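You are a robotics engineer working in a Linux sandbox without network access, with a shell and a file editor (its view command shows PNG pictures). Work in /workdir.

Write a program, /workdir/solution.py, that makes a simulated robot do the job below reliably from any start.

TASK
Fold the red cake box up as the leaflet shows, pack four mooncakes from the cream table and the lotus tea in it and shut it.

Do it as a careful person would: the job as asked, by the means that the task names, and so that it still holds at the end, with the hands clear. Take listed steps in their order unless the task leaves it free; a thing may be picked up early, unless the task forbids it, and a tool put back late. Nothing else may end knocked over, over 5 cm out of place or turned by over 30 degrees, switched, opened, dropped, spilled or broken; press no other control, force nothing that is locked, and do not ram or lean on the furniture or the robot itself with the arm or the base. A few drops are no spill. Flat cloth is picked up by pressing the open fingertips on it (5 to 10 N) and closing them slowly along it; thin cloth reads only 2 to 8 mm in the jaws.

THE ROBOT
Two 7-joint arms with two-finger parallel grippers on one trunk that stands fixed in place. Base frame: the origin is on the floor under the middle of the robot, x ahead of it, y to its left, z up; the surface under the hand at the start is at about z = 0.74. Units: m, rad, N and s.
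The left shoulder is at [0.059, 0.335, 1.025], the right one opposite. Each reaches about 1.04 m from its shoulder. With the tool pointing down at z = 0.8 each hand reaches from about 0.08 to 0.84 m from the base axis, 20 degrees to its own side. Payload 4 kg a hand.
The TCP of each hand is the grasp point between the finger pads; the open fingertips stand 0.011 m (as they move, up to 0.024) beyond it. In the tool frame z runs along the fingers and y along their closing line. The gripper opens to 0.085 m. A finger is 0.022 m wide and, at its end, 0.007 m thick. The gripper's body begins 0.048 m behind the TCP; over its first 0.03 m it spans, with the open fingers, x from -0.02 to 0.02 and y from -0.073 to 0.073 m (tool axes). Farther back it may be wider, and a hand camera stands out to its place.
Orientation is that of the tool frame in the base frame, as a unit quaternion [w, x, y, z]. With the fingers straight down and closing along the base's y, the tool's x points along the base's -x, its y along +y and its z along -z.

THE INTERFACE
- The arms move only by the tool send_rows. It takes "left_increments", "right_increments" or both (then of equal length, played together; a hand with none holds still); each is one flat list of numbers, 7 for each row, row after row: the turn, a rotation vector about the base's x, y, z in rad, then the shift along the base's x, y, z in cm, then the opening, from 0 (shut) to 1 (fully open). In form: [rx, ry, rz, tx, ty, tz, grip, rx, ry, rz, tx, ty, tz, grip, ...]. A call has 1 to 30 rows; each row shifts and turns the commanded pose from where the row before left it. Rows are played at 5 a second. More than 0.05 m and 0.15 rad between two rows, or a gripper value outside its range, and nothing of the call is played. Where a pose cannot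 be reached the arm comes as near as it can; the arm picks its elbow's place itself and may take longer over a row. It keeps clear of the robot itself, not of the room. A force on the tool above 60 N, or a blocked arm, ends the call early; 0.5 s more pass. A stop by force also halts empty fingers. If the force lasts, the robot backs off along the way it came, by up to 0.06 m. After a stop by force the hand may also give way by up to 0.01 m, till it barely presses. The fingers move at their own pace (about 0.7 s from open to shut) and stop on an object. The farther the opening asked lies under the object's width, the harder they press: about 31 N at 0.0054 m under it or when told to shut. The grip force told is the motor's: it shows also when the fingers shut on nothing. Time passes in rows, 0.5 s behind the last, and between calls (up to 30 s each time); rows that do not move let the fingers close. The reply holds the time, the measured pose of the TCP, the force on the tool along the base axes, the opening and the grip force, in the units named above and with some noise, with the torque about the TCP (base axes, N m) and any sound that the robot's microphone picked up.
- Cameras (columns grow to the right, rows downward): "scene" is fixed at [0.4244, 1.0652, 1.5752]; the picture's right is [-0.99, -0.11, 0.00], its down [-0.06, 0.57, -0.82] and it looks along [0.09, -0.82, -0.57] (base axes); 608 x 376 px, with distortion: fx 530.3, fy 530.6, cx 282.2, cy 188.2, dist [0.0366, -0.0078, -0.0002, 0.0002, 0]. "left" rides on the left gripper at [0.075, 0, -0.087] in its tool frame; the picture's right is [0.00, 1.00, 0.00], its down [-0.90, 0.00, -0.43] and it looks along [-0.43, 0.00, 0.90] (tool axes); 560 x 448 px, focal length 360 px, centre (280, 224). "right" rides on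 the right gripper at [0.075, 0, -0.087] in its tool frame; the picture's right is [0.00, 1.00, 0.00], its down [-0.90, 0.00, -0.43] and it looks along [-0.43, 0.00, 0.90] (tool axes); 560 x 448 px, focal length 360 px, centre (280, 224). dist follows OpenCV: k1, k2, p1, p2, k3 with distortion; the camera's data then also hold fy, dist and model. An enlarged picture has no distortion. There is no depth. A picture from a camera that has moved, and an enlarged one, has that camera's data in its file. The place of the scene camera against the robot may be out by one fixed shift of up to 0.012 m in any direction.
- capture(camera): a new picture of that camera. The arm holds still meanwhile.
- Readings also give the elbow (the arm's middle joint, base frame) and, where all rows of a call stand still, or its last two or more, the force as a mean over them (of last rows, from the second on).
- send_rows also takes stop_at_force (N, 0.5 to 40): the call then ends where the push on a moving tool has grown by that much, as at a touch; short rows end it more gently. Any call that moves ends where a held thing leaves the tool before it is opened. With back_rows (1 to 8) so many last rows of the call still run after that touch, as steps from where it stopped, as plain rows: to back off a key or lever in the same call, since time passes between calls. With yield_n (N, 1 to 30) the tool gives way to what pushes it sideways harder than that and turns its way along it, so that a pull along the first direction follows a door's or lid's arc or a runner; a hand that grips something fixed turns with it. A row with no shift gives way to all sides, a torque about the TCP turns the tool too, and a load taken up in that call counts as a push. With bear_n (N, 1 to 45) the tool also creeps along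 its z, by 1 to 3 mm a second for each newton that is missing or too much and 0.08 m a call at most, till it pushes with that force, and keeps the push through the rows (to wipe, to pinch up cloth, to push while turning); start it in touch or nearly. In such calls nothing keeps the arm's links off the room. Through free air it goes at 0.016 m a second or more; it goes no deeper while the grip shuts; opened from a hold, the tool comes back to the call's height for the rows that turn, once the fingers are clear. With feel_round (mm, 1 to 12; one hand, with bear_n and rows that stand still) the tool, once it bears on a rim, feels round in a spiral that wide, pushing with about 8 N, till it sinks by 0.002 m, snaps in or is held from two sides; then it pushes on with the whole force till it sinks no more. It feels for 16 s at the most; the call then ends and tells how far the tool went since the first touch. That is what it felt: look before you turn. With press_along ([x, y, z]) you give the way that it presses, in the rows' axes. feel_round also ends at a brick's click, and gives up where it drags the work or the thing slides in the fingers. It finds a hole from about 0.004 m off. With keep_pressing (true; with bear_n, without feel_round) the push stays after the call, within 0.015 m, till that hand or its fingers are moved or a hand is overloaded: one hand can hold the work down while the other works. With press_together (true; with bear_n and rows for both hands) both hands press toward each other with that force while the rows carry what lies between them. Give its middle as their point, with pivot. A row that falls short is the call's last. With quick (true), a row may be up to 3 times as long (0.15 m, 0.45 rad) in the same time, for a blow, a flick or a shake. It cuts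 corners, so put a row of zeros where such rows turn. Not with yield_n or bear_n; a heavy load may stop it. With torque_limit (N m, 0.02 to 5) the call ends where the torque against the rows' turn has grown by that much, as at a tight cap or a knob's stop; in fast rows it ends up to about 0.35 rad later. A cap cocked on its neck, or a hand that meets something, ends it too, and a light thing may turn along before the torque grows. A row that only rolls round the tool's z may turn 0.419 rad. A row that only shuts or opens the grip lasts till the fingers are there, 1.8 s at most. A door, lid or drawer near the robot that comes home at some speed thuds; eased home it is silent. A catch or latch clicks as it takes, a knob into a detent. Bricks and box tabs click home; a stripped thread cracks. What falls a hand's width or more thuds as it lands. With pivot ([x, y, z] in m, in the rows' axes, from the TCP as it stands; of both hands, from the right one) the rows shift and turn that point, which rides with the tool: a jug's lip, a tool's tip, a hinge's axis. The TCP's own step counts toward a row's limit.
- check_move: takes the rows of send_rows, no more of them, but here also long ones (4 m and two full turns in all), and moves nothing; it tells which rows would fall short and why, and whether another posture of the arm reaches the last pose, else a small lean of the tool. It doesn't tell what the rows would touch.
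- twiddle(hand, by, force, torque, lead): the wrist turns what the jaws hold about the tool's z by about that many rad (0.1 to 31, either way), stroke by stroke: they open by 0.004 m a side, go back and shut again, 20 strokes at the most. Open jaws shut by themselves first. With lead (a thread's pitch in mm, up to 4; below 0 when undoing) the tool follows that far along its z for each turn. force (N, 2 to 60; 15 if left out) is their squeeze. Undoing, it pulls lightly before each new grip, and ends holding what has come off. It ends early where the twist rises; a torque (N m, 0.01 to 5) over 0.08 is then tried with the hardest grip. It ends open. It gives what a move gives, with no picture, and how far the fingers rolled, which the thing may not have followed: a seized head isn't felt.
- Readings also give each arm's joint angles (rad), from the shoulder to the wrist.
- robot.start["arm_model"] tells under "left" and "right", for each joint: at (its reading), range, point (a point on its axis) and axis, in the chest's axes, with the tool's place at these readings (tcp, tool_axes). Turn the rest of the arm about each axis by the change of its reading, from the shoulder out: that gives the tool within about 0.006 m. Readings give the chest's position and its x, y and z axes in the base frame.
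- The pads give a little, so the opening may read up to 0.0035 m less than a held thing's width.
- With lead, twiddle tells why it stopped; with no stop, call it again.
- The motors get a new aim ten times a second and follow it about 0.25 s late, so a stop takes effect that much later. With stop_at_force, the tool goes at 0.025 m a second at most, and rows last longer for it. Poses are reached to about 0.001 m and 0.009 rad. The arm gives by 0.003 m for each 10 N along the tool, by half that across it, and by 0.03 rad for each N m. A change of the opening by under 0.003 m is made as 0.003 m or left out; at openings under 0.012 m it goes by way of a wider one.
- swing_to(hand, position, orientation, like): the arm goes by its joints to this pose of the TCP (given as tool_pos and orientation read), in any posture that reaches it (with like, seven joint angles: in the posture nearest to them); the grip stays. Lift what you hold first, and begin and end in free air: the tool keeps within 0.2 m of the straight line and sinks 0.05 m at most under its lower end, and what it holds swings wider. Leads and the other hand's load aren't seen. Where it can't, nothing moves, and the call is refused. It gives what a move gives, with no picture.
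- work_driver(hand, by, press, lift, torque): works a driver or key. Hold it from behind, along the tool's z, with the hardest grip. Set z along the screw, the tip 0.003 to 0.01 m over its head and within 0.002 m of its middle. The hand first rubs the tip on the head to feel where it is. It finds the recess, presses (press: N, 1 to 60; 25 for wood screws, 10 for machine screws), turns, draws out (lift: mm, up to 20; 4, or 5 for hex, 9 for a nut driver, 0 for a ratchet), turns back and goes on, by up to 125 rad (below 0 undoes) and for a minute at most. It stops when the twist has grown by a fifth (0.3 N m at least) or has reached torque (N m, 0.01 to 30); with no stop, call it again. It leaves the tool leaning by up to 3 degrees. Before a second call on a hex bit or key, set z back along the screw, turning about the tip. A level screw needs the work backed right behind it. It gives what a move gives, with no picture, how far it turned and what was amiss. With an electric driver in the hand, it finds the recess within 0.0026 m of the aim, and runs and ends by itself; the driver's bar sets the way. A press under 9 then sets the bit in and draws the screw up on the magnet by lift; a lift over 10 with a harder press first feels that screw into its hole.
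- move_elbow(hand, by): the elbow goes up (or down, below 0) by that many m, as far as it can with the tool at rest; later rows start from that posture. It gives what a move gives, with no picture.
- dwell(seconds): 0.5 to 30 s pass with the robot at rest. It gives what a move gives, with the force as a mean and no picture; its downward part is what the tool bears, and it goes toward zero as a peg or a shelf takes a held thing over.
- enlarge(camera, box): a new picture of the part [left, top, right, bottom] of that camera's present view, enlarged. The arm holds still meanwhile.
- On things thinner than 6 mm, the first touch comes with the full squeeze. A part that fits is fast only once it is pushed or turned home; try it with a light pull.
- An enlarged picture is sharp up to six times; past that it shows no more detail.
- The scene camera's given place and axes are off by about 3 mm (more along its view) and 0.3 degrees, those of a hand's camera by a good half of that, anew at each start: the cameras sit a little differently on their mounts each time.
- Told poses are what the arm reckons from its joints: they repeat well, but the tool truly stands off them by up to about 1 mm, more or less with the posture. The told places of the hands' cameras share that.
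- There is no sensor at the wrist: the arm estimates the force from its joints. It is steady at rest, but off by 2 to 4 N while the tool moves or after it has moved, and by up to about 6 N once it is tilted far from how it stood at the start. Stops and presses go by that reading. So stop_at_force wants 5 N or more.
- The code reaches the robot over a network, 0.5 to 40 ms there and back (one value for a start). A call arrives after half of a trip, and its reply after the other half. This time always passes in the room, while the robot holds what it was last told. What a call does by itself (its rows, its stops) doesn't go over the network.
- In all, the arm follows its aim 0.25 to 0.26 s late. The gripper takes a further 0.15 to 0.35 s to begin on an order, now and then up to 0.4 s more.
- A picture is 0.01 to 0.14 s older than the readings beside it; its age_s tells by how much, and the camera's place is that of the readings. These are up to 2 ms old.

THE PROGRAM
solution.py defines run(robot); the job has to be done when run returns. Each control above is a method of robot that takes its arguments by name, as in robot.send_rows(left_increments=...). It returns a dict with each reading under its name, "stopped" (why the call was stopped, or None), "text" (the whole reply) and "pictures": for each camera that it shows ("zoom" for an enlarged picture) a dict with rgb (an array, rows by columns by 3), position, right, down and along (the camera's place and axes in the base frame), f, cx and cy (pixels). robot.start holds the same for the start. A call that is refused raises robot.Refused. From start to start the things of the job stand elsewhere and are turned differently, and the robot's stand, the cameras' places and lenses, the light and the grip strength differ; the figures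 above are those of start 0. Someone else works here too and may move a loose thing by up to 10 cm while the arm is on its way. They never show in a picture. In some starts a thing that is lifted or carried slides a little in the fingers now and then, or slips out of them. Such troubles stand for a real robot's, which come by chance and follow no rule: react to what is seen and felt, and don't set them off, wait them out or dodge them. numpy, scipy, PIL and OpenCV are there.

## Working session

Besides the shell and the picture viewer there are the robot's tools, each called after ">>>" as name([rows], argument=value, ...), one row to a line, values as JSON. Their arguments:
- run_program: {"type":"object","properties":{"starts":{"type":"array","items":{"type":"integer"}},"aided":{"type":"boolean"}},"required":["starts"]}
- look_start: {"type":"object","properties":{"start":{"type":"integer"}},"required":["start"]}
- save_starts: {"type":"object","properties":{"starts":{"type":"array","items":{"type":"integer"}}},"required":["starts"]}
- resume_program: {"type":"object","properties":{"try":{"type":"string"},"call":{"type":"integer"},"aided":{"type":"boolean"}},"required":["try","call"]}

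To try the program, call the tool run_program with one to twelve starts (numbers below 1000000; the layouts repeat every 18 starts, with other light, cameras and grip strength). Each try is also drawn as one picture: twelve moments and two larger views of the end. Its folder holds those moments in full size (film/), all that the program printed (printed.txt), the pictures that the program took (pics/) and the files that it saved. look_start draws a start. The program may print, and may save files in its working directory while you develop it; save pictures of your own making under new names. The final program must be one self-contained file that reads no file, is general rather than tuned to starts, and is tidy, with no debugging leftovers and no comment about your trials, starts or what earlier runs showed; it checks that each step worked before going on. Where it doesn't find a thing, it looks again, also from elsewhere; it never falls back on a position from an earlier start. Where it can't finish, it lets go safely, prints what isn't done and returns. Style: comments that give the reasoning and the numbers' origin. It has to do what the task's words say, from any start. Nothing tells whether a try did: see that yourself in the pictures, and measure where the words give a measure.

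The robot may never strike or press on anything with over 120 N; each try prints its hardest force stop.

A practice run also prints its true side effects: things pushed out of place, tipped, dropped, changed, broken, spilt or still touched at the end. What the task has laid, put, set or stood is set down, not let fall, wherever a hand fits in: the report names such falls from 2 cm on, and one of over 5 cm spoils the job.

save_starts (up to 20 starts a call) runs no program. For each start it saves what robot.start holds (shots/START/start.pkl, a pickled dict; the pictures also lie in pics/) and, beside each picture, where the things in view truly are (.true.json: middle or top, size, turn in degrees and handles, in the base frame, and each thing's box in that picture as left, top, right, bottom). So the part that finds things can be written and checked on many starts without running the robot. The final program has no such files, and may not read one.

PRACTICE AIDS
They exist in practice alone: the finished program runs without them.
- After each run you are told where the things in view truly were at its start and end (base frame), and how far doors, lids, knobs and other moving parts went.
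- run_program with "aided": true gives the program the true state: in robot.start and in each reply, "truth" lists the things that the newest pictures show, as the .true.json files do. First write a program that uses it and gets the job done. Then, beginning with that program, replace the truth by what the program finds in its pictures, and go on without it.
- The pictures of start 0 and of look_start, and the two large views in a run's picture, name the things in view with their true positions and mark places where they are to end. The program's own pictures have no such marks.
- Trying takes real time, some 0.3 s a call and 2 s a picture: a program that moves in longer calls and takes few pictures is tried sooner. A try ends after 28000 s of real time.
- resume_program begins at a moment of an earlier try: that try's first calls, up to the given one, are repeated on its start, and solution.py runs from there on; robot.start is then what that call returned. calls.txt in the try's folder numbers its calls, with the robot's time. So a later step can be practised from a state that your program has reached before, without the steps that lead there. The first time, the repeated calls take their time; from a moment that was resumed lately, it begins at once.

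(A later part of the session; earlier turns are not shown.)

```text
truly, at the start (base frame, m): red cake box middle [0.526, -0.033, 0.741], turned -177.0 degrees; mooncake middle [0.736, -0.302, 0.753], turned 91.0 degrees; red cake box inside top [0.526, -0.035, 0.743], turned -177.0 degrees; mooncake middle [0.427, 0.283, 0.753], turned -94.0 degrees; mooncake middle [0.724, -0.419, 0.753], turned -121.0 degrees; mooncake middle [0.552, 0.256, 0.753], turned -42.0 degrees; lotus tea middle [0.808, -0.228, 0.754], turned -167.0 degrees; red cake box inner wall middle [0.518, 0.131, 0.741], turned to -0.0 degrees (shut 90.0, open 0.0); red cake box wall top middle [0.519, 0.105, 0.741], turned to -0.0 degrees (shut 90.0, open 0.0); red cake box front wall middle [0.52, 0.077, 0.741], turned to -0.0 degrees (shut 90.0, open 0.0); red cake box lid flap middle [0.542, -0.35, 0.741], turned to 0.0 degrees (shut 90.0, open 0.0); red cake box lid middle [0.537, -0.249, 0.741], turned to 0.0 degrees (shut 90.0, open 0.0); red cake box left front ear middle [0.651, 0.085, 0.741], turned to -0.0 degrees (shut 90.0, open 0.0); red cake box left lid wing middle [0.657, -0.247, 0.741], turned to 0.0 degrees (shut 90.0, open 0.0); red cake box right lid wing middle [0.416, -0.259, 0.741], turned to 0.0 degrees (shut 90.0, open 0.0); red cake box back wall middle [0.531, -0.144, 0.741], turned to -0.0 degrees (shut 90.0, open 0.0)
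truly, at the end (base frame, m): red cake box middle [0.561, -0.008, 0.741], turned 179.0 degrees; red cake box wall top middle [0.563, 0.076, 0.789], turned to 92.4 degrees (shut 90.0, open 0.0); red cake box lid middle [0.561, -0.014, 0.786], turned to 93.5 degrees (shut 90.0, open 0.0); red cake box front wall middle [0.563, 0.079, 0.766], turned to 89.4 degrees (shut 90.0, open 0.0); red cake box inner wall middle [0.563, 0.072, 0.766], turned to 86.7 degrees (shut 90.0, open 0.0); red cake box right lid wing middle [0.459, -0.009, 0.767], turned to 88.6 degrees (shut 90.0, open 0.0); red cake box left lid wing middle [0.662, -0.013, 0.768], turned to 93.8 degrees (shut 90.0, open 0.0); red cake box right side middle [0.455, -0.006, 0.766], turned to 89.5 degrees (shut 90.0, open 0.0); red cake box left side middle [0.668, -0.009, 0.766], turned to 89.5 degrees (shut 90.0, open 0.0); red cake box back wall middle [0.56, -0.095, 0.766], turned to 88.8 degrees (shut 90.0, open 0.0); box leaflet middle [0.881, 0.052, 0.873], turned -72.0 degrees
truly, parts that move: red cake box inner wall turns from 90 (shut) to 0 (open) degrees: -0 at the start, -0.2 to 109.3 on the way, 86.7 at the end; red cake box wall top turns from 90 (shut) to 0 (open) degrees: -0 at the start, -0.2 to 97.5 on the way, 92.4 at the end; red cake box front wall turns from 90 (shut) to 0 (open) degrees: -0 at the start, -0 to 93 on the way, 89.4 at the end; red cake box lid flap turns from 90 (shut) to 0 (open) degrees: 0 at the start, 0 to 116.3 on the way, 86.4 at the end; red cake box lid turns from 90 (shut) to 0 (open) degrees: 0 at the start, -14.5 to 93.5 on the way, 93.5 at the end; red cake box left front ear turns from 90 (shut) to 0 (open) degrees: -0 at the start, -18.6 to 151.4 on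 the way, 89.6 at the end; red cake box left lid wing turns from 90 (shut) to 0 (open) degrees: 0 at the start, 0 to 161.5 on the way, 93.8 at the end; red cake box right lid wing turns from 90 (shut) to 0 (open) degrees: 0 at the start, 0 to 157.2 on the way, 88.6 at the end
DONE

start 5: the program ran to its end; ended at 655 s after 351 calls; force stops 0; side effects: none; picture: runs/076_start5/film.png
truly, at the start (base frame, m): red cake box middle [0.583, 0.047, 0.741], turned 175.0 degrees; mooncake middle [0.509, -0.358, 0.753], turned -35.0 degrees; red cake box inside top [0.583, 0.045, 0.743], turned 175.0 degrees; mooncake middle [0.573, 0.379, 0.753], turned -97.0 degrees; mooncake middle [0.701, 0.313, 0.753], turned -80.0 degrees; mooncake middle [0.656, -0.351, 0.753], turned -80.0 degrees; lotus tea middle [0.747, -0.263, 0.754], turned 105.0 degrees; red cake box right front ear middle [0.462, 0.17, 0.741], turned to -0.0 degrees (shut 90.0, open 0.0); red cake box wall top middle [0.594, 0.184, 0.741], turned to -0.0 degrees (shut 90.0, open 0.0); red cake box front wall middle [0.592, 0.157, 0.741], turned to -0.0 degrees (shut 90.0, open 0.0); red cake box inner wall middle [0.597, 0.211, 0.741], turned to -0.0 degrees (shut 90.0, open 0.0); red cake box lid flap middle [0.556, -0.27, 0.741], turned to 0.0 degrees (shut 90.0, open 0.0); red cake box right side middle [0.453, 0.058, 0.741], turned to 0.0 degrees (shut 90.0, open 0.0); red cake box lid middle [0.565, -0.169, 0.741], turned to 0.0 degrees (shut 90.0, open 0.0); red cake box right lid wing middle [0.444, -0.162, 0.741], turned to 0.0 degrees (shut 90.0, open 0.0); red cake box left lid wing middle [0.685, -0.182, 0.741], turned to 0.0 degrees (shut 90.0, open 0.0)
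truly, at the end (base frame, m): red cake box middle [0.6, 0.062, 0.742], turned 178.0 degrees; mooncake middle [0.509, -0.358, 0.753], turned -35.0 degrees; red cake box inside top [0.6, 0.061, 0.743], turned 178.0 degrees; mooncake middle [0.573, 0.379, 0.753], turned -97.0 degrees; mooncake middle [0.701, 0.313, 0.753], turned -80.0 degrees; mooncake middle [0.656, -0.351, 0.753], turned -80.0 degrees; lotus tea middle [0.747, -0.263, 0.754], turned 105.0 degrees; red cake box wall top middle [0.602, 0.146, 0.789], turned to 91.1 degrees (shut 90.0, open 0.0); red cake box front wall middle [0.602, 0.149, 0.766], turned to 89.4 degrees (shut 90.0, open 0.0); red cake box right lid wing middle [0.492, -0.154, 0.76], turned to 92.5 degrees (shut 90.0, open 0.0); red cake box lid middle [0.593, -0.154, 0.741], turned to 0.0 degrees (shut 90.0, open 0.0); red cake box lid flap middle [0.59, -0.255, 0.742], turned to 0.1 degrees (shut 90.0, open 0.0); red cake box left side middle [0.706, 0.059, 0.766], turned to 89.3 degrees (shut 90.0, open 0.0); red cake box right side middle [0.493, 0.065, 0.766], turned to 89.3 degrees (shut 90.0, open 0.0); red cake box left lid wing middle [0.713, -0.16, 0.746], turned to 14.0 degrees (shut 90.0, open 0.0); red cake box back wall middle [0.596, -0.048, 0.742], turned to -0.0 degrees (shut 90.0, open 0.0)
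truly, parts that move: red cake box right front ear turns from 90 (shut) to 0 (open) degrees: -0 at the start, -20.3 to 150.9 on the way, 89.6 at the end; red cake box wall top turns from 90 (shut) to 0 (open) degrees: -0 at the start, -0.4 to 91.2 on the way, 91.1 at the end; red cake box front wall turns from 90 (shut) to 0 (open) degrees: -0 at the start, -0 to 96 on the way, 89.4 at the end; red cake box inner wall turns from 90 (shut) to 0 (open) degrees: -0 at the start, -1.2 to 113.5 on the way, 88.1 at the end; red cake box lid flap turns from 90 (shut) to 0 (open) degrees: 0 at the start, 0 to 0.1 on the way, 0.1 at the end; red cake box right side turns from 90 (shut) to 0 (open) degrees: 0 at the start, 0 to 143.4 on the way, 89.3 at the end; red cake box lid turns from 90 (shut) to 0 (open) degrees: 0 at the start, 0 to 0 on the way, 0 at the end; red cake box right lid wing turns from 90 (shut) to 0 (open) degrees: 0 at the start, 0 to 158.6 on the way, 92.5 at the end
GIVE UP wings and flap the far wing does not stay up

start 0: the program ran to its end; ended at 617 s after 357 calls; force stops 0; side effects: none; picture: runs/076_start0/film.png
truly, at the start (base frame, m): red cake box middle [0.47, -0.036, 0.741], turned 178.0 degrees; mooncake middle [0.672, -0.312, 0.753], turned 13.0 degrees; red cake box inside top [0.47, -0.038, 0.743], turned 178.0 degrees; mooncake middle [0.484, -0.451, 0.753], turned -40.0 degrees; mooncake middle [0.463, 0.234, 0.753], turned -55.0 degrees; mooncake middle [0.596, 0.363, 0.753], turned -36.0 degrees; lotus tea middle [0.708, -0.171, 0.754], turned -85.0 degrees; red cake box left lid wing middle [0.583, -0.26, 0.741], turned to 0.0 degrees (shut 90.0, open 0.0); red cake box lid middle [0.462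, -0.252, 0.741], turned to 0.0 degrees (shut 90.0, open 0.0); red cake box lid flap middle [0.458, -0.353, 0.741], turned to 0.0 degrees (shut 90.0, open 0.0); red cake box back wall middle [0.466, -0.147, 0.741], turned to -0.0 degrees (shut 90.0, open 0.0); red cake box left back ear middle [0.597, -0.151, 0.741], turned to 0.0 degrees (shut 90.0, open 0.0); red cake box inner wall middle [0.477, 0.129, 0.741], turned to -0.0 degrees (shut 90.0, open 0.0); red cake box wall top middle [0.476, 0.102, 0.741], turned to -0.0 degrees (shut 90.0, open 0.0); red cake box front wall middle [0.475, 0.075, 0.741], turned to -0.0 degrees (shut 90.0, open 0.0); red cake box right lid wing middle [0.342, -0.251, 0.741], turned to 0.0 degrees (shut 90.0, open 0.0)
truly, at the end (base frame, m): red cake box middle [0.504, 0.004, 0.741], turned -179.0 degrees; red cake box wall top middle [0.503, 0.088, 0.79], turned to 87.0 degrees (shut 90.0, open 0.0); red cake box lid middle [0.504, -0.001, 0.787], turned to 92.2 degrees (shut 90.0, open 0.0); red cake box front wall middle [0.503, 0.091, 0.766], turned to 89.4 degrees (shut 90.0, open 0.0); red cake box right lid wing middle [0.402, 0.0, 0.768], turned to 89.9 degrees (shut 90.0, open 0.0); red cake box right side middle [0.397, 0.003, 0.766], turned to 89.4 degrees (shut 90.0, open 0.0); red cake box left side middle [0.61, 0.005, 0.766], turned to 89.4 degrees (shut 90.0, open 0.0); red cake box back wall middle [0.505, -0.082, 0.766], turned to 89.8 degrees (shut 90.0, open 0.0); box leaflet middle [0.846, 0.102, 0.873], turned -105.0 degrees
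truly, parts that move: red cake box left lid wing turns from 90 (shut) to 0 (open) degrees: 0 at the start, 0 to 161 on the way, 93.7 at the end; red cake box lid turns from 90 (shut) to 0 (open) degrees: 0 at the start, -3.2 to 92.2 on the way, 92.2 at the end; red cake box lid flap turns from 90 (shut) to 0 (open) degrees: 0 at the start, 0 to 117.8 on the way, 88 at the end; red cake box back wall turns from 90 (shut) to 0 (open) degrees: -0 at the start, -1.6 to 90.6 on the way, 89.8 at the end; red cake box left back ear turns from 90 (shut) to 0 (open) degrees: 0 at the start, -19.3 to 155.1 on the way, 89.6 at the end; red cake box inner wall turns from 90 (shut) to 0 (open) degrees: -0 at the start, -0.2 to 120.5 on the way, 92.1 at the end; red cake box wall top turns from 90 (shut) to 0 (open) degrees: -0 at the start, -0.3 to 87.2 on the way, 87 at the end; red cake box front wall turns from 90 (shut) to 0 (open) degrees: -0 at the start, -0 to 95.5 on the way, 89.4 at the end
DONE

start 4: the program ran to its end; ended at 9 s after 9 calls; force stops 0; side effects: none; picture: runs/076_start4/film.png
truly, at the start (base frame, m): red cake box middle [0.594, 0.08, 0.741], turned 148.0 degrees; mooncake middle [0.439, 0.343, 0.753], turned -73.0 degrees; red cake box inside top [0.594, 0.079, 0.743], turned 148.0 degrees; mooncake middle [0.855, -0.206, 0.753], turned -147.0 degrees; mooncake middle [0.713, -0.195, 0.753], turned 132.0 degrees; mooncake middle [0.71, 0.326, 0.753], turned -102.0 degrees; lotus tea middle [0.822, -0.33, 0.754], turned 105.0 degrees; red cake box right front ear middle [0.545, 0.245, 0.741], turned to -0.0 degrees (shut 90.0, open 0.0); red cake box right side middle [0.484, 0.15, 0.741], turned to 0.0 degrees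 (shut 90.0, open 0.0); red cake box front wall middle [0.654, 0.174, 0.741], turned to -0.0 degrees (shut 90.0, open 0.0); red cake box wall top middle [0.669, 0.197, 0.741], turned to -0.0 degrees (shut 90.0, open 0.0); red cake box right back ear middle [0.425, 0.057, 0.741], turned to 0.0 degrees (shut 90.0, open 0.0); red cake box inner wall middle [0.683, 0.22, 0.741], turned to -0.0 degrees (shut 90.0, open 0.0); red cake box back wall middle [0.535, -0.013, 0.741], turned to -0.0 degrees (shut 90.0, open 0.0); red cake box right lid wing middle [0.375, -0.04, 0.741], turned to 0.0 degrees (shut 90.0, open 0.0); red cake box left front ear middle [0.765, 0.105, 0.741], turned to -0.0 degrees (shut 90.0, open 0.0)
truly, at the end (base frame, m): red cake box middle [0.594, 0.08, 0.741], turned 148.0 degrees; mooncake middle [0.439, 0.343, 0.753], turned -73.0 degrees; mooncake middle [0.855, -0.206, 0.753], turned -147.0 degrees; mooncake middle [0.713, -0.195, 0.753], turned 132.0 degrees; mooncake middle [0.71, 0.326, 0.753], turned -102.0 degrees; lotus tea middle [0.822, -0.33, 0.754], turned 105.0 degrees; red cake box wall top middle [0.669, 0.197, 0.741], turned to -0.0 degrees (shut 90.0, open 0.0); red cake box front wall middle [0.654, 0.174, 0.741], turned to -0.0 degrees (shut 90.0, open 0.0); red cake box inner wall middle [0.683, 0.22, 0.741], turned to -0.0 degrees (shut 90.0, open 0.0); red cake box right front ear middle [0.545, 0.245, 0.741], turned to -0.0 degrees (shut 90.0, open 0.0); red cake box left lid wing middle [0.579, -0.169, 0.741], turned to 0.0 degrees (shut 90.0, open 0.0); red cake box right side middle [0.484, 0.15, 0.741], turned to 0.0 degrees (shut 90.0, open 0.0); red cake box left back ear middle [0.646, -0.083, 0.741], turned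 to 0.0 degrees (shut 90.0, open 0.0); red cake box lid middle [0.479, -0.102, 0.741], turned to 0.0 degrees (shut 90.0, open 0.0); red cake box lid flap middle [0.424, -0.188, 0.741], turned to 0.0 degrees (shut 90.0, open 0.0); red cake box left front ear middle [0.765, 0.105, 0.741], turned to -0.0 degrees (shut 90.0, open 0.0)
truly, parts that move: red cake box right front ear turns from 90 (shut) to 0 (open) degrees: -0 at the start, -0 to -0 on the way, -0 at the end; red cake box right side turns from 90 (shut) to 0 (open) degrees: 0 at the start, 0 to 0 on the way, 0 at the end; red cake box front wall turns from 90 (shut) to 0 (open) degrees: -0 at the start, -0 to -0 on the way, -0 at the end; red cake box wall top turns from 90 (shut) to 0 (open) degrees: -0 at the start, -0 to -0 on the way, -0 at the end; red cake box right back ear turns from 90 (shut) to 0 (open) degrees: 0 at the start, 0 to 0 on the way, 0 at the end; red cake box inner wall turns from 90 (shut) to 0 (open) degrees: -0 at the start, -0 to -0 on the way, -0 at the end; red cake box back wall turns from 90 (shut) to 0 (open) degrees: -0 at the start, -0 to -0 on the way, -0 at the end; red cake box right lid wing turns from 90 (shut) to 0 (open) degrees: 0 at the start, 0 to 0 on the way, 0 at the end
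GIVE UP laying the blank out a pose was out of reach

start 7: the program ran to its end; ended at 708 s after 404 calls; force stops 0; side effects: none; picture: runs/076_start7/film.png
truly, at the start (base frame, m): red cake box middle [0.641, 0.13, 0.741], turned 166.0 degrees; mooncake middle [0.576, 0.423, 0.753], turned -102.0 degrees; red cake box inside top [0.641, 0.129, 0.743], turned 166.0 degrees; mooncake middle [0.79, -0.306, 0.753], turned -158.0 degrees; mooncake middle [0.719, 0.397, 0.753], turned -74.0 degrees; mooncake middle [0.614, -0.274, 0.753], turned -67.0 degrees; lotus tea middle [0.804, -0.154, 0.754], turned 165.0 degrees; red cake box right front ear middle [0.541, 0.271, 0.741], turned to -0.0 degrees (shut 90.0, open 0.0); red cake box right side middle [0.514, 0.161, 0.741], turned to 0.0 degrees (shut 90.0, open 0.0); red cake box lid flap middle [0.566, -0.178, 0.741], turned to 0.0 degrees (shut 90.0, open 0.0); red cake box front wall middle [0.668, 0.238, 0.741], turned to -0.0 degrees (shut 90.0, open 0.0); red cake box wall top middle [0.674, 0.264, 0.741], turned to -0.0 degrees (shut 90.0, open 0.0); red cake box right back ear middle [0.488, 0.054, 0.741], turned to 0.0 degrees (shut 90.0, open 0.0); red cake box inner wall middle [0.68, 0.291, 0.741], turned to -0.0 degrees (shut 90.0, open 0.0); red cake box lid middle [0.59, -0.08, 0.741], turned to 0.0 degrees (shut 90.0, open 0.0); red cake box right lid wing middle [0.472, -0.054, 0.741], turned to 0.0 degrees (shut 90.0, open 0.0)
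truly, at the end (base frame, m): red cake box middle [0.622, 0.149, 0.741], turned 178.0 degrees; red cake box wall top middle [0.625, 0.232, 0.79], turned to 81.9 degrees (shut 90.0, open 0.0); red cake box lid middle [0.622, 0.143, 0.787], turned to 92.2 degrees (shut 90.0, open 0.0); red cake box inner wall middle [0.625, 0.228, 0.767], turned to 97.2 degrees (shut 90.0, open 0.0); red cake box front wall middle [0.625, 0.235, 0.766], turned to 89.5 degrees (shut 90.0, open 0.0); red cake box right lid wing middle [0.52, 0.15, 0.768], turned to 89.4 degrees (shut 90.0, open 0.0); red cake box right side middle [0.515, 0.153, 0.766], turned to 89.4 degrees (shut 90.0, open 0.0); red cake box left side middle [0.729, 0.144, 0.766], turned to 89.4 degrees (shut 90.0, open 0.0); red cake box back wall middle [0.618, 0.062, 0.766], turned to 89.5 degrees (shut 90.0, open 0.0); box leaflet middle [0.98, 0.121, 0.873], turned -83.0 degrees
truly, parts that move: red cake box right front ear turns from 90 (shut) to 0 (open) degrees: -0 at the start, -16.6 to 152.7 on the way, 89.6 at the end; red cake box right side turns from 90 (shut) to 0 (open) degrees: 0 at the start, 0 to 142.1 on the way, 89.4 at the end; red cake box lid flap turns from 90 (shut) to 0 (open) degrees: 0 at the start, 0 to 128 on the way, 87.9 at the end; red cake box front wall turns from 90 (shut) to 0 (open) degrees: -0 at the start, -0 to 95.7 on the way, 89.5 at the end; red cake box wall top turns from 90 (shut) to 0 (open) degrees: -0 at the start, -0.2 to 82.2 on the way, 81.9 at the end; red cake box right back ear turns from 90 (shut) to 0 (open) degrees: 0 at the start, -16.6 to 158.6 on the way, 89.6 at the end; red cake box inner wall turns from 90 (shut) to 0 (open) degrees: -0 at the start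, -0.2 to 121.9 on the way, 97.2 at the end; red cake box lid turns from 90 (shut) to 0 (open) degrees: 0 at the start, -10.9 to 92.2 on the way, 92.2 at the end
DONE

start 8: the program ran to its end; ended at 779 s after 519 calls; force stops 0; side effects: none; picture: runs/076_start8/film.png
truly, at the start (base frame, m): red cake box middle [0.483, 0.101, 0.741], turned 144.0 degrees; mooncake middle [0.602, 0.42, 0.753], turned -38.0 degrees; red cake box inside top [0.482, 0.1, 0.743], turned 144.0 degrees; mooncake middle [0.626, -0.343, 0.753], turned -5.0 degrees; mooncake middle [0.53, -0.348, 0.753], turned -8.0 degrees; mooncake middle [0.391, 0.36, 0.753], turned -75.0 degrees; lotus tea middle [0.625, -0.208, 0.754], turned -74.0 degrees; red cake box right front ear middle [0.443, 0.269, 0.741], turned to -0.0 degrees (shut 90.0, open 0.0); red cake box left lid wing middle [0.452, -0.147, 0.741], turned to 0.0 degrees (shut 90.0, open 0.0); red cake box front wall middle [0.547, 0.191, 0.741], turned to -0.0 degrees (shut 90.0, open 0.0); red cake box wall top middle [0.564, 0.213, 0.741], turned to -0.0 degrees (shut 90.0, open 0.0); red cake box inner wall middle [0.579, 0.235, 0.741], turned to -0.0 degrees (shut 90.0, open 0.0); red cake box left back ear middle [0.524, -0.064, 0.741], turned to 0.0 degrees (shut 90.0, open 0.0); red cake box right side middle [0.377, 0.178, 0.741], turned to 0.0 degrees (shut 90.0, open 0.0); red cake box lid middle [0.356, -0.074, 0.741], turned to 0.0 degrees (shut 90.0, open 0.0); red cake box back wall middle [0.418, 0.011, 0.741], turned to -0.0 degrees (shut 90.0, open 0.0)
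truly, at the end (base frame, m): red cake box middle [0.498, 0.13, 0.741], turned 177.0 degrees; mooncake middle [0.438, 0.102, 0.756], turned -9.0 degrees; red cake box inside top [0.498, 0.128, 0.743], turned 177.0 degrees; mooncake middle [0.498, 0.125, 0.756], turned 38.0 degrees; mooncake middle [0.447, 0.168, 0.756], turned 6.0 degrees; mooncake middle [0.555, 0.162, 0.756], turned 88.0 degrees; lotus tea middle [0.625, -0.208, 0.754], turned -74.0 degrees; red cake box lid flap middle [0.487, -0.118, 0.89], turned to 67.7 degrees (shut 90.0, open 0.0); red cake box lid middle [0.489, -0.059, 0.821], turned to -0.3 degrees (shut 90.0, open 0.0); red cake box left lid wing middle [0.591, -0.055, 0.838], turned to 92.6 degrees (shut 90.0, open 0.0); red cake box right lid wing middle [0.388, -0.046, 0.838], turned to 91.2 degrees (shut 90.0, open 0.0); red cake box wall top middle [0.502, 0.213, 0.79], turned to 90.5 degrees (shut 90.0, open 0.0); red cake box inner wall middle [0.502, 0.21, 0.766], turned to 88.6 degrees (shut 90.0, open 0.0); red cake box front wall middle [0.502, 0.217, 0.766], turned to 89.4 degrees (shut 90.0, open 0.0); red cake box left side middle [0.605, 0.125, 0.766], turned to 89.2 degrees (shut 90.0, open 0.0); red cake box right side middle [0.391, 0.135, 0.766], turned to 89.2 degrees (shut 90.0, open 0.0)
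truly, parts that move: red cake box right front ear turns from 90 (shut) to 0 (open) degrees: -0 at the start, -16.1 to 152.1 on the way, 89.6 at the end; red cake box left lid wing turns from 90 (shut) to 0 (open) degrees: 0 at the start, 0 to 158.7 on the way, 92.6 at the end; red cake box front wall turns from 90 (shut) to 0 (open) degrees: -0 at the start, -0 to 93.4 on the way, 89.4 at the end; red cake box wall top turns from 90 (shut) to 0 (open) degrees: -0 at the start, -0.1 to 90.6 on the way, 90.5 at the end; red cake box inner wall turns from 90 (shut) to 0 (open) degrees: -0 at the start, -0 to 110.6 on the way, 88.6 at the end; red cake box left back ear turns from 90 (shut) to 0 (open) degrees: 0 at the start, -24.6 to 156.3 on the way, 90.7 at the end; red cake box right side turns from 90 (shut) to 0 (open) degrees: 0 at the start, 0 to 141.9 on the way, 89.2 at the end; red cake box lid turns from 90 (shut) to 0 (open) degrees: 0 at the start, -4.9 to 0.1 on the way, -0.3 at the end
GIVE UP packing not all of the cakes and the tea lie in the box

start 9: the program ran to its end; ended at 667 s after 391 calls; force stops 0; side effects: none; picture: runs/076_start9/film.png
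truly, at the start (base frame, m): red cake box middle [0.546, 0.074, 0.741], turned 157.0 degrees; mooncake middle [0.883, -0.294, 0.753], turned -122.0 degrees; red cake box inside top [0.545, 0.072, 0.743], turned 157.0 degrees; mooncake middle [0.652, 0.337, 0.753], turned -37.0 degrees; mooncake middle [0.418, 0.347, 0.753], turned -81.0 degrees; mooncake middle [0.5, -0.329, 0.753], turned -58.0 degrees; lotus tea middle [0.725, -0.081, 0.754], turned 155.0 degrees; red cake box right front ear middle [0.469, 0.228, 0.741], turned to -0.0 degrees (shut 90.0, open 0.0); red cake box front wall middle [0.589, 0.176, 0.741], turned to -0.0 degrees (shut 90.0, open 0.0); red cake box left lid wing middle [0.571, -0.176, 0.741], turned to 0.0 degrees (shut 90.0, open 0.0); red cake box wall top middle [0.599, 0.201, 0.741], turned to -0.0 degrees (shut 90.0, open 0.0); red cake box inner wall middle [0.61, 0.226, 0.741], turned to -0.0 degrees (shut 90.0, open 0.0); red cake box lid flap middle [0.422, -0.219, 0.741], turned to 0.0 degrees (shut 90.0, open 0.0); red cake box lid middle [0.461, -0.126, 0.741], turned to 0.0 degrees (shut 90.0, open 0.0); red cake box right side middle [0.425, 0.124, 0.741], turned to 0.0 degrees (shut 90.0, open 0.0); red cake box left back ear middle [0.623, -0.079, 0.741], turned to 0.0 degrees (shut 90.0, open 0.0)
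truly, at the end (base frame, m): red cake box middle [0.56, 0.091, 0.741], turned 177.0 degrees; red cake box wall top middle [0.564, 0.174, 0.789], turned to 90.8 degrees (shut 90.0, open 0.0); red cake box lid middle [0.559, 0.085, 0.787], turned to 91.8 degrees (shut 90.0, open 0.0); red cake box front wall middle [0.564, 0.177, 0.766], turned to 89.4 degrees (shut 90.0, open 0.0); red cake box right lid wing middle [0.457, 0.093, 0.768], turned to 89.0 degrees (shut 90.0, open 0.0); red cake box right side middle [0.453, 0.096, 0.766], turned to 89.4 degrees (shut 90.0, open 0.0); red cake box left side middle [0.666, 0.085, 0.766], turned to 89.3 degrees (shut 90.0, open 0.0); red cake box back wall middle [0.556, 0.004, 0.766], turned to 89.9 degrees (shut 90.0, open 0.0); box leaflet middle [0.91, 0.11, 0.873], turned -92.0 degrees
truly, parts that move: red cake box right front ear turns from 90 (shut) to 0 (open) degrees: -0 at the start, -19.4 to 152 on the way, 89.6 at the end; red cake box front wall turns from 90 (shut) to 0 (open) degrees: -0 at the start, -0 to 93.9 on the way, 89.4 at the end; red cake box left lid wing turns from 90 (shut) to 0 (open) degrees: 0 at the start, 0 to 160.8 on the way, 94 at the end; red cake box wall top turns from 90 (shut) to 0 (open) degrees: -0 at the start, -0.2 to 96.4 on the way, 90.8 at the end; red cake box inner wall turns from 90 (shut) to 0 (open) degrees: -0 at the start, -0.2 to 109.3 on the way, 88.4 at the end; red cake box lid flap turns from 90 (shut) to 0 (open) degrees: 0 at the start, 0 to 116.7 on the way, 88.4 at the end; red cake box lid turns from 90 (shut) to 0 (open) degrees: 0 at the start, -7.5 to 91.8 on the way, 91.8 at the end; red cake box right side turns from 90 (shut) to 0 (open) degrees: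 0 at the start, 0 to 143.1 on the way, 89.4 at the end
DONE

start 13: the program ran to its end; ended at 692 s after 383 calls; force stops 0; side effects: none; picture: runs/076_start13/film.png
truly, at the start (base frame, m): red cake box middle [0.607, 0.079, 0.742], turned 164.0 degrees; mooncake middle [0.616, -0.311, 0.753], turned -144.0 degrees; red cake box inside top [0.607, 0.077, 0.743], turned 164.0 degrees; mooncake middle [0.417, 0.453, 0.753], turned -113.0 degrees; mooncake middle [0.676, 0.351, 0.753], turned -33.0 degrees; mooncake middle [0.823, -0.209, 0.753], turned -19.0 degrees; lotus tea middle [0.741, -0.152, 0.754], turned 124.0 degrees; red cake box right front ear middle [0.514, 0.224, 0.742], turned to -0.0 degrees (shut 90.0, open 0.0); red cake box inner wall middle [0.654, 0.237, 0.742], turned to 0.0 degrees (shut 90.0, open 0.0); red cake box wall top middle [0.646, 0.212, 0.742], turned to 0.0 degrees (shut 90.0, open 0.0); red cake box front wall middle [0.639, 0.185, 0.742], turned to -0.0 degrees (shut 90.0, open 0.0); red cake box right side middle [0.482, 0.116, 0.742], turned to -0.0 degrees (shut 90.0, open 0.0); red cake box right lid wing middle [0.43, -0.097, 0.742], turned to 0.0 degrees (shut 90.0, open 0.0); red cake box lid flap middle [0.518, -0.225, 0.741], turned to 0.0 degrees (shut 90.0, open 0.0); red cake box lid middle [0.546, -0.128, 0.741], turned to 0.0 degrees (shut 90.0, open 0.0); red cake box left front ear middle [0.764, 0.15, 0.742], turned to 0.0 degrees (shut 90.0, open 0.0)
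truly, at the end (base frame, m): red cake box middle [0.522, 0.071, 0.741], turned 178.0 degrees; red cake box wall top middle [0.524, 0.154, 0.789], turned to 93.6 degrees (shut 90.0, open 0.0); red cake box lid middle [0.522, 0.063, 0.79], turned to 92.4 degrees (shut 90.0, open 0.0); red cake box lid flap middle [0.524, 0.146, 0.77], turned to 87.1 degrees (shut 90.0, open 0.0); red cake box front wall middle [0.524, 0.157, 0.766], turned to 89.4 degrees (shut 90.0, open 0.0); red cake box inner wall middle [0.524, 0.15, 0.766], turned to 85.6 degrees (shut 90.0, open 0.0); red cake box right lid wing middle [0.42, 0.07, 0.771], turned to 90.0 degrees (shut 90.0, open 0.0); red cake box right side middle [0.415, 0.074, 0.766], turned to 89.7 degrees (shut 90.0, open 0.0); red cake box left side middle [0.628, 0.068, 0.766], turned to 89.7 degrees (shut 90.0, open 0.0); red cake box back wall middle [0.519, -0.017, 0.766], turned to 87.3 degrees (shut 90.0, open 0.0); box leaflet middle [0.882, 0.142, 0.873], turned -93.0 degrees
truly, parts that move: red cake box right front ear turns from 90 (shut) to 0 (open) degrees: -0 at the start, -21 to 149.3 on the way, 89.6 at the end; red cake box inner wall turns from 90 (shut) to 0 (open) degrees: 0 at the start, -0.2 to 109.5 on the way, 85.6 at the end; red cake box wall top turns from 90 (shut) to 0 (open) degrees: 0 at the start, -0.3 to 93.9 on the way, 93.6 at the end; red cake box front wall turns from 90 (shut) to 0 (open) degrees: -0 at the start, -0 to 95.4 on the way, 89.4 at the end; red cake box right side turns from 90 (shut) to 0 (open) degrees: -0 at the start, -0 to 143.7 on the way, 89.7 at the end; red cake box right lid wing turns from 90 (shut) to 0 (open) degrees: 0 at the start, 0 to 158.4 on the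 way, 90 at the end; red cake box lid flap turns from 90 (shut) to 0 (open) degrees: 0 at the start, 0 to 118.6 on the way, 87.1 at the end; red cake box lid turns from 90 (shut) to 0 (open) degrees: 0 at the start, -2.9 to 92.4 on the way, 92.4 at the end
DONE

start 14: the program ran to its end; ended at 640 s after 365 calls; force stops 0; side effects: none; picture: runs/076_start14/film.png
truly, at the start (base frame, m): red cake box middle [0.541, 0.159, 0.741], turned 167.0 degrees; mooncake middle [0.698, -0.118, 0.753], turned 32.0 degrees; red cake box inside top [0.541, 0.157, 0.743], turned 167.0 degrees; mooncake middle [0.577, 0.444, 0.753], turned -72.0 degrees; mooncake middle [0.597, -0.328, 0.753], turned 79.0 degrees; mooncake middle [0.454, 0.453, 0.753], turned -128.0 degrees; lotus tea middle [0.813, -0.245, 0.754], turned 85.0 degrees; red cake box lid flap middle [0.472, -0.151, 0.741], turned to 0.0 degrees (shut 90.0, open 0.0); red cake box lid middle [0.494, -0.052, 0.741], turned to 0.0 degrees (shut 90.0, open 0.0); red cake box left lid wing middle [0.611, -0.081, 0.741], turned to 0.0 degrees (shut 90.0, open 0.0); red cake box right lid wing middle [0.375, -0.029, 0.741], turned to 0.0 degrees (shut 90.0, open 0.0); red cake box inner wall middle [0.577, 0.32, 0.741], turned to -0.0 degrees (shut 90.0, open 0.0); red cake box back wall middle [0.517, 0.051, 0.741], turned to -0.0 degrees (shut 90.0, open 0.0); red cake box wall top middle [0.571, 0.294, 0.741], turned to -0.0 degrees (shut 90.0, open 0.0); red cake box left back ear middle [0.644, 0.023, 0.741], turned to 0.0 degrees (shut 90.0, open 0.0); red cake box front wall middle [0.565, 0.267, 0.741], turned to -0.0 degrees (shut 90.0, open 0.0)
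truly, at the end (base frame, m): red cake box middle [0.513, 0.071, 0.741], turned 180.0 degrees; red cake box inside top [0.513, 0.07, 0.743], turned 180.0 degrees; red cake box wall top middle [0.513, 0.155, 0.79], turned to 90.4 degrees (shut 90.0, open 0.0); red cake box lid middle [0.513, 0.065, 0.786], turned to 93.2 degrees (shut 90.0, open 0.0); red cake box inner wall middle [0.513, 0.151, 0.766], turned to 88.7 degrees (shut 90.0, open 0.0); red cake box front wall middle [0.513, 0.158, 0.766], turned to 89.4 degrees (shut 90.0, open 0.0); red cake box right lid wing middle [0.411, 0.069, 0.767], turned to 89.9 degrees (shut 90.0, open 0.0); red cake box left side middle [0.619, 0.07, 0.766], turned to 89.5 degrees (shut 90.0, open 0.0); red cake box right side middle [0.406, 0.072, 0.766], turned to 89.5 degrees (shut 90.0, open 0.0); red cake box back wall middle [0.512, -0.016, 0.766], turned to 89.1 degrees (shut 90.0, open 0.0); box leaflet middle [0.874, 0.136, 0.873], turned -98.0 degrees
truly, parts that move: red cake box lid flap turns from 90 (shut) to 0 (open) degrees: 0 at the start, 0 to 116.4 on the way, 86.8 at the end; red cake box lid turns from 90 (shut) to 0 (open) degrees: 0 at the start, -7.9 to 93.2 on the way, 93.2 at the end; red cake box left lid wing turns from 90 (shut) to 0 (open) degrees: 0 at the start, 0 to 158.8 on the way, 91.9 at the end; red cake box right lid wing turns from 90 (shut) to 0 (open) degrees: 0 at the start, 0 to 162.5 on the way, 89.9 at the end; red cake box inner wall turns from 90 (shut) to 0 (open) degrees: -0 at the start, -0 to 109.7 on the way, 88.7 at the end; red cake box back wall turns from 90 (shut) to 0 (open) degrees: -0 at the start, -1.6 to 90.6 on the way, 89.1 at the end; red cake box wall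 top turns from 90 (shut) to 0 (open) degrees: -0 at the start, -0.1 to 90.7 on the way, 90.4 at the end; red cake box left back ear turns from 90 (shut) to 0 (open) degrees: 0 at the start, -18 to 157.3 on the way, 89.5 at the end
DONE
```

```bash
cd /workdir; echo "## 4"; cut -c1-260 runs/076_start4/log.txt; cat runs/076_start4/joints.txt; echo "## 5"; sed -n '/== bears/,$p' runs/076_start5/log.txt | cut -c1-170 | head -50
```

```text
## 4
   blank [594.1  81.1 -32.7] 0.9809215832256757
   !! #7 t=8.6 ['right hand out of reach, approached as far as the arm can: row 2 (row 2: joint 6, 7 at its end (1 is at the shoulder); short by 0.003 m and 0.07 rad)']
GIVE UP laying the blank out a pose was out of reach
          #7 l [-57.4 141.3 360.9] F[-0.2  1.4  0.9] g0.0/27 r [ 173.1 -255.5  361.7] F[-0.3  1.5  0.6] g0.0/26
   peek #8 [ 0.5 -1. ] (1, 0) fw=-0 wt=-0 iw=-0 l=0 f=0 fw=0 ffe=-0 fbe=0 ns=0 nfe=-0
left elbow [ 222.9  327.  1412.9] q [  3.  23. -15.  67.  11.  74. 133.] right elbow [ 325.1  -64.  1215.9] q [  48.   62.  128.   73.  -82.  118. -175.]
   !! #9 t=9.4 ['right hand out of reach, approached as far as the arm can: row 1 (row 1: joint 6, 7 at its end (1 is at the shoulder); short by 0.012 m and 0.314 rad)']
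Trouble in stand_back: a pose was out of reach
1 send [-18  11 -39  81   7  91 159] [  72   15   78   84  -15   93 -176]
4 send [-11  23 -36  69  21  74 156] [  52   31   75   71  -36   80 -164]
7 send [  3  23 -15  67  11  74 133] [  47   62  128   73  -82  118 -175]
9 send [  6  24 -10  65   8  75 119] [  47   62  128   73  -81  118 -176]
## 5
== bears #206 t=395 real 918
   bite [28.5 -0.8] [38.8 -0.8] [15.3  5. ] [  30.8 -225.9    7.1] [ 2.9 -0.6 26.2]
  first   #217 r [-148.9 -242.8   15.2] F[-14.4  -2.8   0.4] g0.0/26
   bite [30.  -0.9] [39.5 -0.5] [16.3  4.7] [  29.6 -225.9    7.2] [ 4.6 -0.5 25. ]
   over 160 aim 164 is 160.4 [-27.   11.2] [-2.1  0.1  5.9] [604.9  62.3   1.8]
look #228 t=438 p30 [602.6  61.3   2. ] err[0.6 0.3 0. ] nw=92/93
   bite [32.2 -2. ] [39.9  1.1] [15.7 -0.7] [ -28.4 -226.     6.9] [-2.3 -0.6 29.9]
  first   #237 r [ 142.5 -241.4   18.4] F[ 0.7 -0.1  1.4] g0.0/29
   bite [32.2 -2. ] [39.8  2.1] [15.3 -0.8] [ -28.3 -226.     6.8] [-3.6 -0.2 30.5]
   over 160 aim 164 is 163.0 [-27.6  10. ] [0.7 1.1 1.3] [599.9  60.7   2. ]
look #247 t=480 p32 [603.1  60.7   1.3] err[ 0.1 -0.3  0.3] fw=-2/0
   bite [31.1 -2. ] [40.   1.8] [16.7 -0.8] [ -29.  -225.4    6.9] [-2.9 -0.6 31.2]
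  first   #257 r [ 142.  -241.1   18.6] F[1.1 0.2 0.4] g0.0/29
   bite [29.6 -3.1] [39.4  1.5] [17.6  0.8] [ -29.  -225.4    6.9] [-5.2 -0.6 32.6]
   over 160 aim 164 is 163.6 [-27.7   9.7] [ 0.1 -0.2  0.7] [598.1  59.2   1.3]
look #268 t=524 p34 [604.4  58.2  -0.2] err[ 1.4 -0.8 -0.2] fw=4/5
   bite [26.2 -4.4] [39.5  0.6] [18.4  0.3] [ -29.5 -225.6    6.7] [-6.3  1.2 30.7]
  first   #280 r [ 145.6 -245.8   21.2] F[11.9 -0.4  1.6] g0.0/26
   bite [28.2 -2.1] [37.   6.3] [20.1  3.6] [ -29.  -225.6    7.1] [-6.9  1.2 31.1]
Trouble in fold_panel: the finger did not find the card's edge
look #287 t=553 p36 [602.   57.1  -2.3] err[0.  0.1 0.7] fw=8/14
   bite [18.8  0.6] [33.7 12. ] [21.9  7. ] [ -29.3 -225.2    6.7] [-6.2  1.9 32.4]
Trouble in fold_panel: the finger did not find the card's edge
look #303 t=577 p38 [599.1  56.4  -4.7] err[0.1 0.4 0.3] fw=11/14
   bite [22.9 -2.5] [36.3  7.8] [20.9  3.4] [ -28.8 -224.9    6.7] [-5.   1.4 33.6]
Trouble in fold_panel: the finger did not find the card's edge
look #317 t=600 p40 [597.2  55.9  -6.3] err[ 0.2 -0.1  0.7] fw=24/14
   goal [598.5  60.    0. ]
  slid    #328 l [ 0.5 28.7  4. ] F[ 4.6 -4.3 11. ] g0.0/26 r [   2.2 -302.6    4.4] F[-5.8  0.5 17. ] g0.0/25
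look #332 t=617 p42 [600.5  61.8  -1.7] err[ 0.5 -0.2  0.3] (fw 14)
   over 160 aim 164 is 160.3 [-26.7  11.1] [0.1 0.5 0.4] [600.5  61.8  -1.7]
   off [('left', array([-0.1,  1.6,  2. ]))]
look #349 t=654 p44 [600.3  62.   -1.7] err[0.3 0.  0.3] fw=10/14
GIVE UP wings and flap the far wing does not stay up
          #349 l [  0.   94.7 294.8] F[-0.6 -0.2 -1.4] g0.0/29 r [  -0.6 -253.4  295.8] F[ 2.1 -0.2  0.5] g0.0/29
   peek #350 [-0.3 -0. ] (0, 0) fw=89 wt=91 bw=-0 l=0 f=0 fs=89 fw=14 ns=89 nw=92
left elbow [ 292.1  191.1 1347. ] q [ 32.  39.  35.  52. -21.  94. -94.] right elbow [ 279.7 -166.8 1344.2] q [ 38.  40.  54.  58. -31.  95. -86.]
```

```bash
cd /workdir; echo "## 15"; sed -n '/== back/,/== packed/p' runs/076_start15/log.txt | grep -v "items\|jawcam" | cut -c1-150; echo "## 8"; sed -n '/== back/,$p' runs/076_start8/log.txt | grep -A14 -m1 "item.*tea \[" | cut -c1-200
```

```text
## 15
== back #256 t=494 real 1218
   item 120 cake [ -93.9 -380.9] 45 (52, 52, 27) 0.93 yaw -184 pitch 0 err[ 0.1 -1.2]
   item 35 cake [ -94.3 -380.8] 11 (52, 52, 27) 1.05 yaw -184 pitch 0 err[-0.3 -1. ]
   grip 46.8: 47.7 2.6, 47.7 2.0
  carried #268 r [-58.2 -29.6  73.4] F[-0.2 -0.9  1.6] g47.7/2
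  down    #271 r [-58.4 -29.9  12.8] F[-0.1  0.1  2.3] g47.7/2
look #275 t=521 p37 [509.9   7.9  -1.6] err[ 0.9 -1.1 -0.6] bw=38/39
   item 120 cake [  75.2 -375.9] 0 (52, 52, 27) 0.94 yaw -182 pitch 0 err[ 0.7 -1. ]
   item 35 cake [  73.4 -375.9] 18 (52, 52, 27) 1.06 yaw -182 pitch 0 err[-1.1 -0.9]
   grip 46.8: 44.0 21.2, 47.2 1.7
   !! #286 t=534.0 ['stopped in row 1 (right hand): the held thing left the tool; the commanded pose is now the measured one']
  carried #287 r [ 0.3 -6.3 73.7] F[ 0.9 -1.6 -0.2] g46.7/1
  down    #290 r [ 0.8 -5.5 13.2] F[-0.5 -1.7  2.7] g46.7/2
look #294 t=548 p42 [509.4   8.9  -1.2] err[ 0.4 -0.1 -0.2] bw=38/39
   item 120 cake [-30.  320.6] -5 (52, 52, 27) 0.93 yaw 180 pitch 0 err[1.5 0.1]
   item 35 cake [-30.6 320.5] 3 (52, 52, 27) 1.04 yaw 181 pitch 0 err[0.8 0. ]
   grip 46.8: 44.5 27.1, 48.0 0.1
   item 120 cake [-29.  321.2] 17 (52, 52, 27) 0.87 yaw 136 pitch 0 err[2.4 0.6]
   item 35 cake [-30.4 321. ] 17 (52, 52, 27) 0.86 yaw 136 pitch 0 err[1.  0.5]
   grip 46.4: 46.7 0.9, 46.7 1.9
  carried #315 l [-53.3  37.7  74.2] F[-0.8  0.5  0.3] g46.7/2
  down    #318 l [-53.3  37.5  14. ] F[ 0.5 -0.9 -1.5] g46.7/1
look #322 t=583 p49 [510.2   8.6  -1.6] err[ 1.2 -0.4 -0.6] bw=38/39
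   item 120 cake [102.6 331.1] 16 (52, 52, 27) 0.92 yaw 181 pitch 0 err[1.8 0.8]
   item 35 cake [101.9 330.8] -2 (52, 52, 27) 1.00 yaw 182 pitch 0 err[1.1 0.5]
   grip 46.8: 44.0 25.6, 46.7 0.5
   item 120 cake [104.2 330.2] 12 (52, 52, 27) 0.90 yaw 137 pitch 0 err[ 2.5 -0.2]
   item 35 cake [103.2 331.4] 15 (52, 52, 27) 0.90 yaw 137 pitch 0 err[1.5 1.1]
   grip 46.4: 46.1 15.5, 46.4 0.2
   item 120 cake [104.4 331.6] 46 (52, 52, 27) 0.87 yaw 227 pitch 0 err[ 0.7 -0.8]
   item 35 cake [102.7 330.4] 57 (52, 52, 27) 0.89 yaw 227 pitch 0 err[-1. -2.]
   grip 46.0: 44.5 28.0, 46.4 0.8
Trouble in fetch: the jaws missed the cake
look #357 t=624 p57 [510.7   8.4  -1.5] err[ 1.7 -0.6 -0.5] bw=38/39
   off [('left', array([-0.3, -1.5,  2.5]))]
   item 120 cake [105.4 331.6] -2 (52, 52, 27) 0.85 yaw 182 pitch 0 err[0.7 0.1]
   item 35 cake [104.8 331.9] 2 (52, 52, 27) 0.84 yaw 182 pitch 0 err[0.1 0.5]
   grip 46.8: 46.7 0.0, 46.7 0.1
   item 120 cake [106.5 332.8] 16 (52, 52, 27) 0.85 yaw 137 pitch 0 err[1.8 1.3]
   item 35 cake [105.9 333.2] 16 (52, 52, 27) 0.85 yaw 137 pitch 0 err[1.2 1.7]
   grip 46.4: 46.7 0.4, 46.7 0.4
   item 120 cake [106.8 332.8] 46 (52, 52, 27) 0.85 yaw 227 pitch 0 err[ 1.2 -0.7]
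   item 35 cake [105.9 332. ] 46 (52, 52, 27) 0.87 yaw 227 pitch 0 err[ 0.2 -1.5]
   grip 46.0: 46.4 1.2, 46.4 1.0
Trouble in fetch: the jaws missed the cake
look #393 t=664 p65 [509.7   8.4  -1.2] err[ 0.7 -0.6 -0.2] bw=38/39
   item 120 cake [109.1 333.6] 5 (52, 52, 27) 0.85 yaw 182 pitch 0 err[0.1 0.5]
   item 35 cake [108.9 332.8] 2 (52, 52, 27) 0.85 yaw 182 pitch 0 err[-0.2 -0.3]
   grip 46.8: 46.7 0.2, 46.7 0.1
   item 120 cake [110.7 333. ] 45 (52, 52, 27) 0.85 yaw 137 pitch 0 err[ 1.6 -0.1]
   item 35 cake [110.2 335. ] 15 (52, 52, 27) 0.85 yaw 137 pitch 0 err[1.2 1.9]
   grip 46.4: 46.7 0.1, 46.7 0.1
   item 120 cake [112.  334.6] 45 (52, 52, 27) 0.85 yaw 227 pitch 0 err[ 0.9 -0.5]
   item 35 cake [111.  333.8] 45 (52, 52, 27) 0.87 yaw 227 pitch 0 err[-0.  -1.3]
   grip 46.0: 46.4 1.4, 46.4 1.1
  carried #424 l [54.1 39.1 75.6] F[ 0.1 -0.3  0.2] g46.4/1
  down    #427 l [54.5 39.3 14.8] F[ 0.6  0.2 -0.3] g46.4/2
   off [('left', array([0.4, 0.3, 2.7]))]
look #432 t=708 p74 [510.2   8.9  -1.4] err[ 1.2 -0.1 -0.4] bw=38/?
   item 120 tea [ 189. -198.] 122 (50, 40, 28) 1.02 yaw -147 pitch 4 err[ 0.2 -1.8] 1
   item 36 tea [ 188.4 -197.9] 122 (50, 40, 28) 0.99 yaw -147 pitch 4 err[-0.4 -1.6] 1
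   grip 47.8: 49.9 16.9, 49.9 17.5
  carried #443 r [ 60.8 -33.4  75. ] F[-0.4 -1.9  1. ] g49.9/18
  down    #446 r [ 60.5 -32.7  13.3] F[ 0.3 -1.9  3.7] g49.9/17
   off [('right', array([ 2.4, -0.4, -1.9]))]
look #451 t=733 p79 [509.9   8.9  -1.4] err[ 0.9 -0.1 -0.4] bw=38/?
== packed #451 t=733 real 1640
## 8
   item 120 tea [ 143.4 -331. ] 105 (50, 40, 28) 0.99 yaw -161 pitch 0 err[ 0.6 -0.5] -1
   item 210 tea [ 143.3 -330.9] 105 (50, 40, 28) 1.00 yaw -162 pitch 0 err[ 0.6 -0.3] -1
   item 210 tea [ 144.3 -330.9] 105 (50, 40, 28) 1.00 yaw -162 pitch 0 err[ 1.5 -0.4] -1
   item 210 tea [ 144.1 -330.7] 105 (50, 40, 28) 1.01 yaw -162 pitch 0 err[ 1.3 -0.2] -1
Trouble in fetch: the tea is not where it was seen
look #370 t=634 p66 [498.8 128.3  -2.7] err[ 0.8 -1.7  0.3] bw=38/?
   items c[ 1. -5.]err[ 2.  -2.2] c[56. 35.]err[ 1.2 -1.3] c[-51.  35.]err[ 2.8 -2. ] c[-58. -30.]err[ 1.7 -0.7] t[ 144. -331.]err[ 2.1 -0.8] -1
   item 120 tea [ 142.5 -330.4] 106 (50, 40, 28) 1.00 yaw -162 pitch 0 err[ 0.8 -0.3] 0
   item 210 tea [ 142.4 -330.4] 105 (50, 40, 28) 1.00 yaw -161 pitch 0 err[ 0.7 -0.3] -1
   item 210 tea [ 142.5 -330.4] 105 (50, 40, 28) 1.00 yaw -162 pitch 0 err[ 0.8 -0.3] -1
   item 210 tea [ 143.1 -330.3] 105 (50, 40, 28) 1.00 yaw -162 pitch 0 err[ 1.4 -0.3] -1
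Trouble in fetch: the tea is not where it was seen
look #391 t=657 p76 [498.8 128.6  -2.7] err[ 0.8 -1.4  0.3] bw=38/?
   items c[-58. -31.]err[ 1.8 -1.3] c[ 2. -5.]err[ 2.1 -1.8] c[56. 34.]err[ 1.5 -2.3] c[-51.  36.]err[ 2.4 -1.4] t[ 143. -332.]err[ 1.5 -1.3] 1
   item 120 tea [ 142.6 -330.2] 107 (50, 40, 28) 0.99 yaw -160 pitch 0 err[0.9 0.1] 1
```

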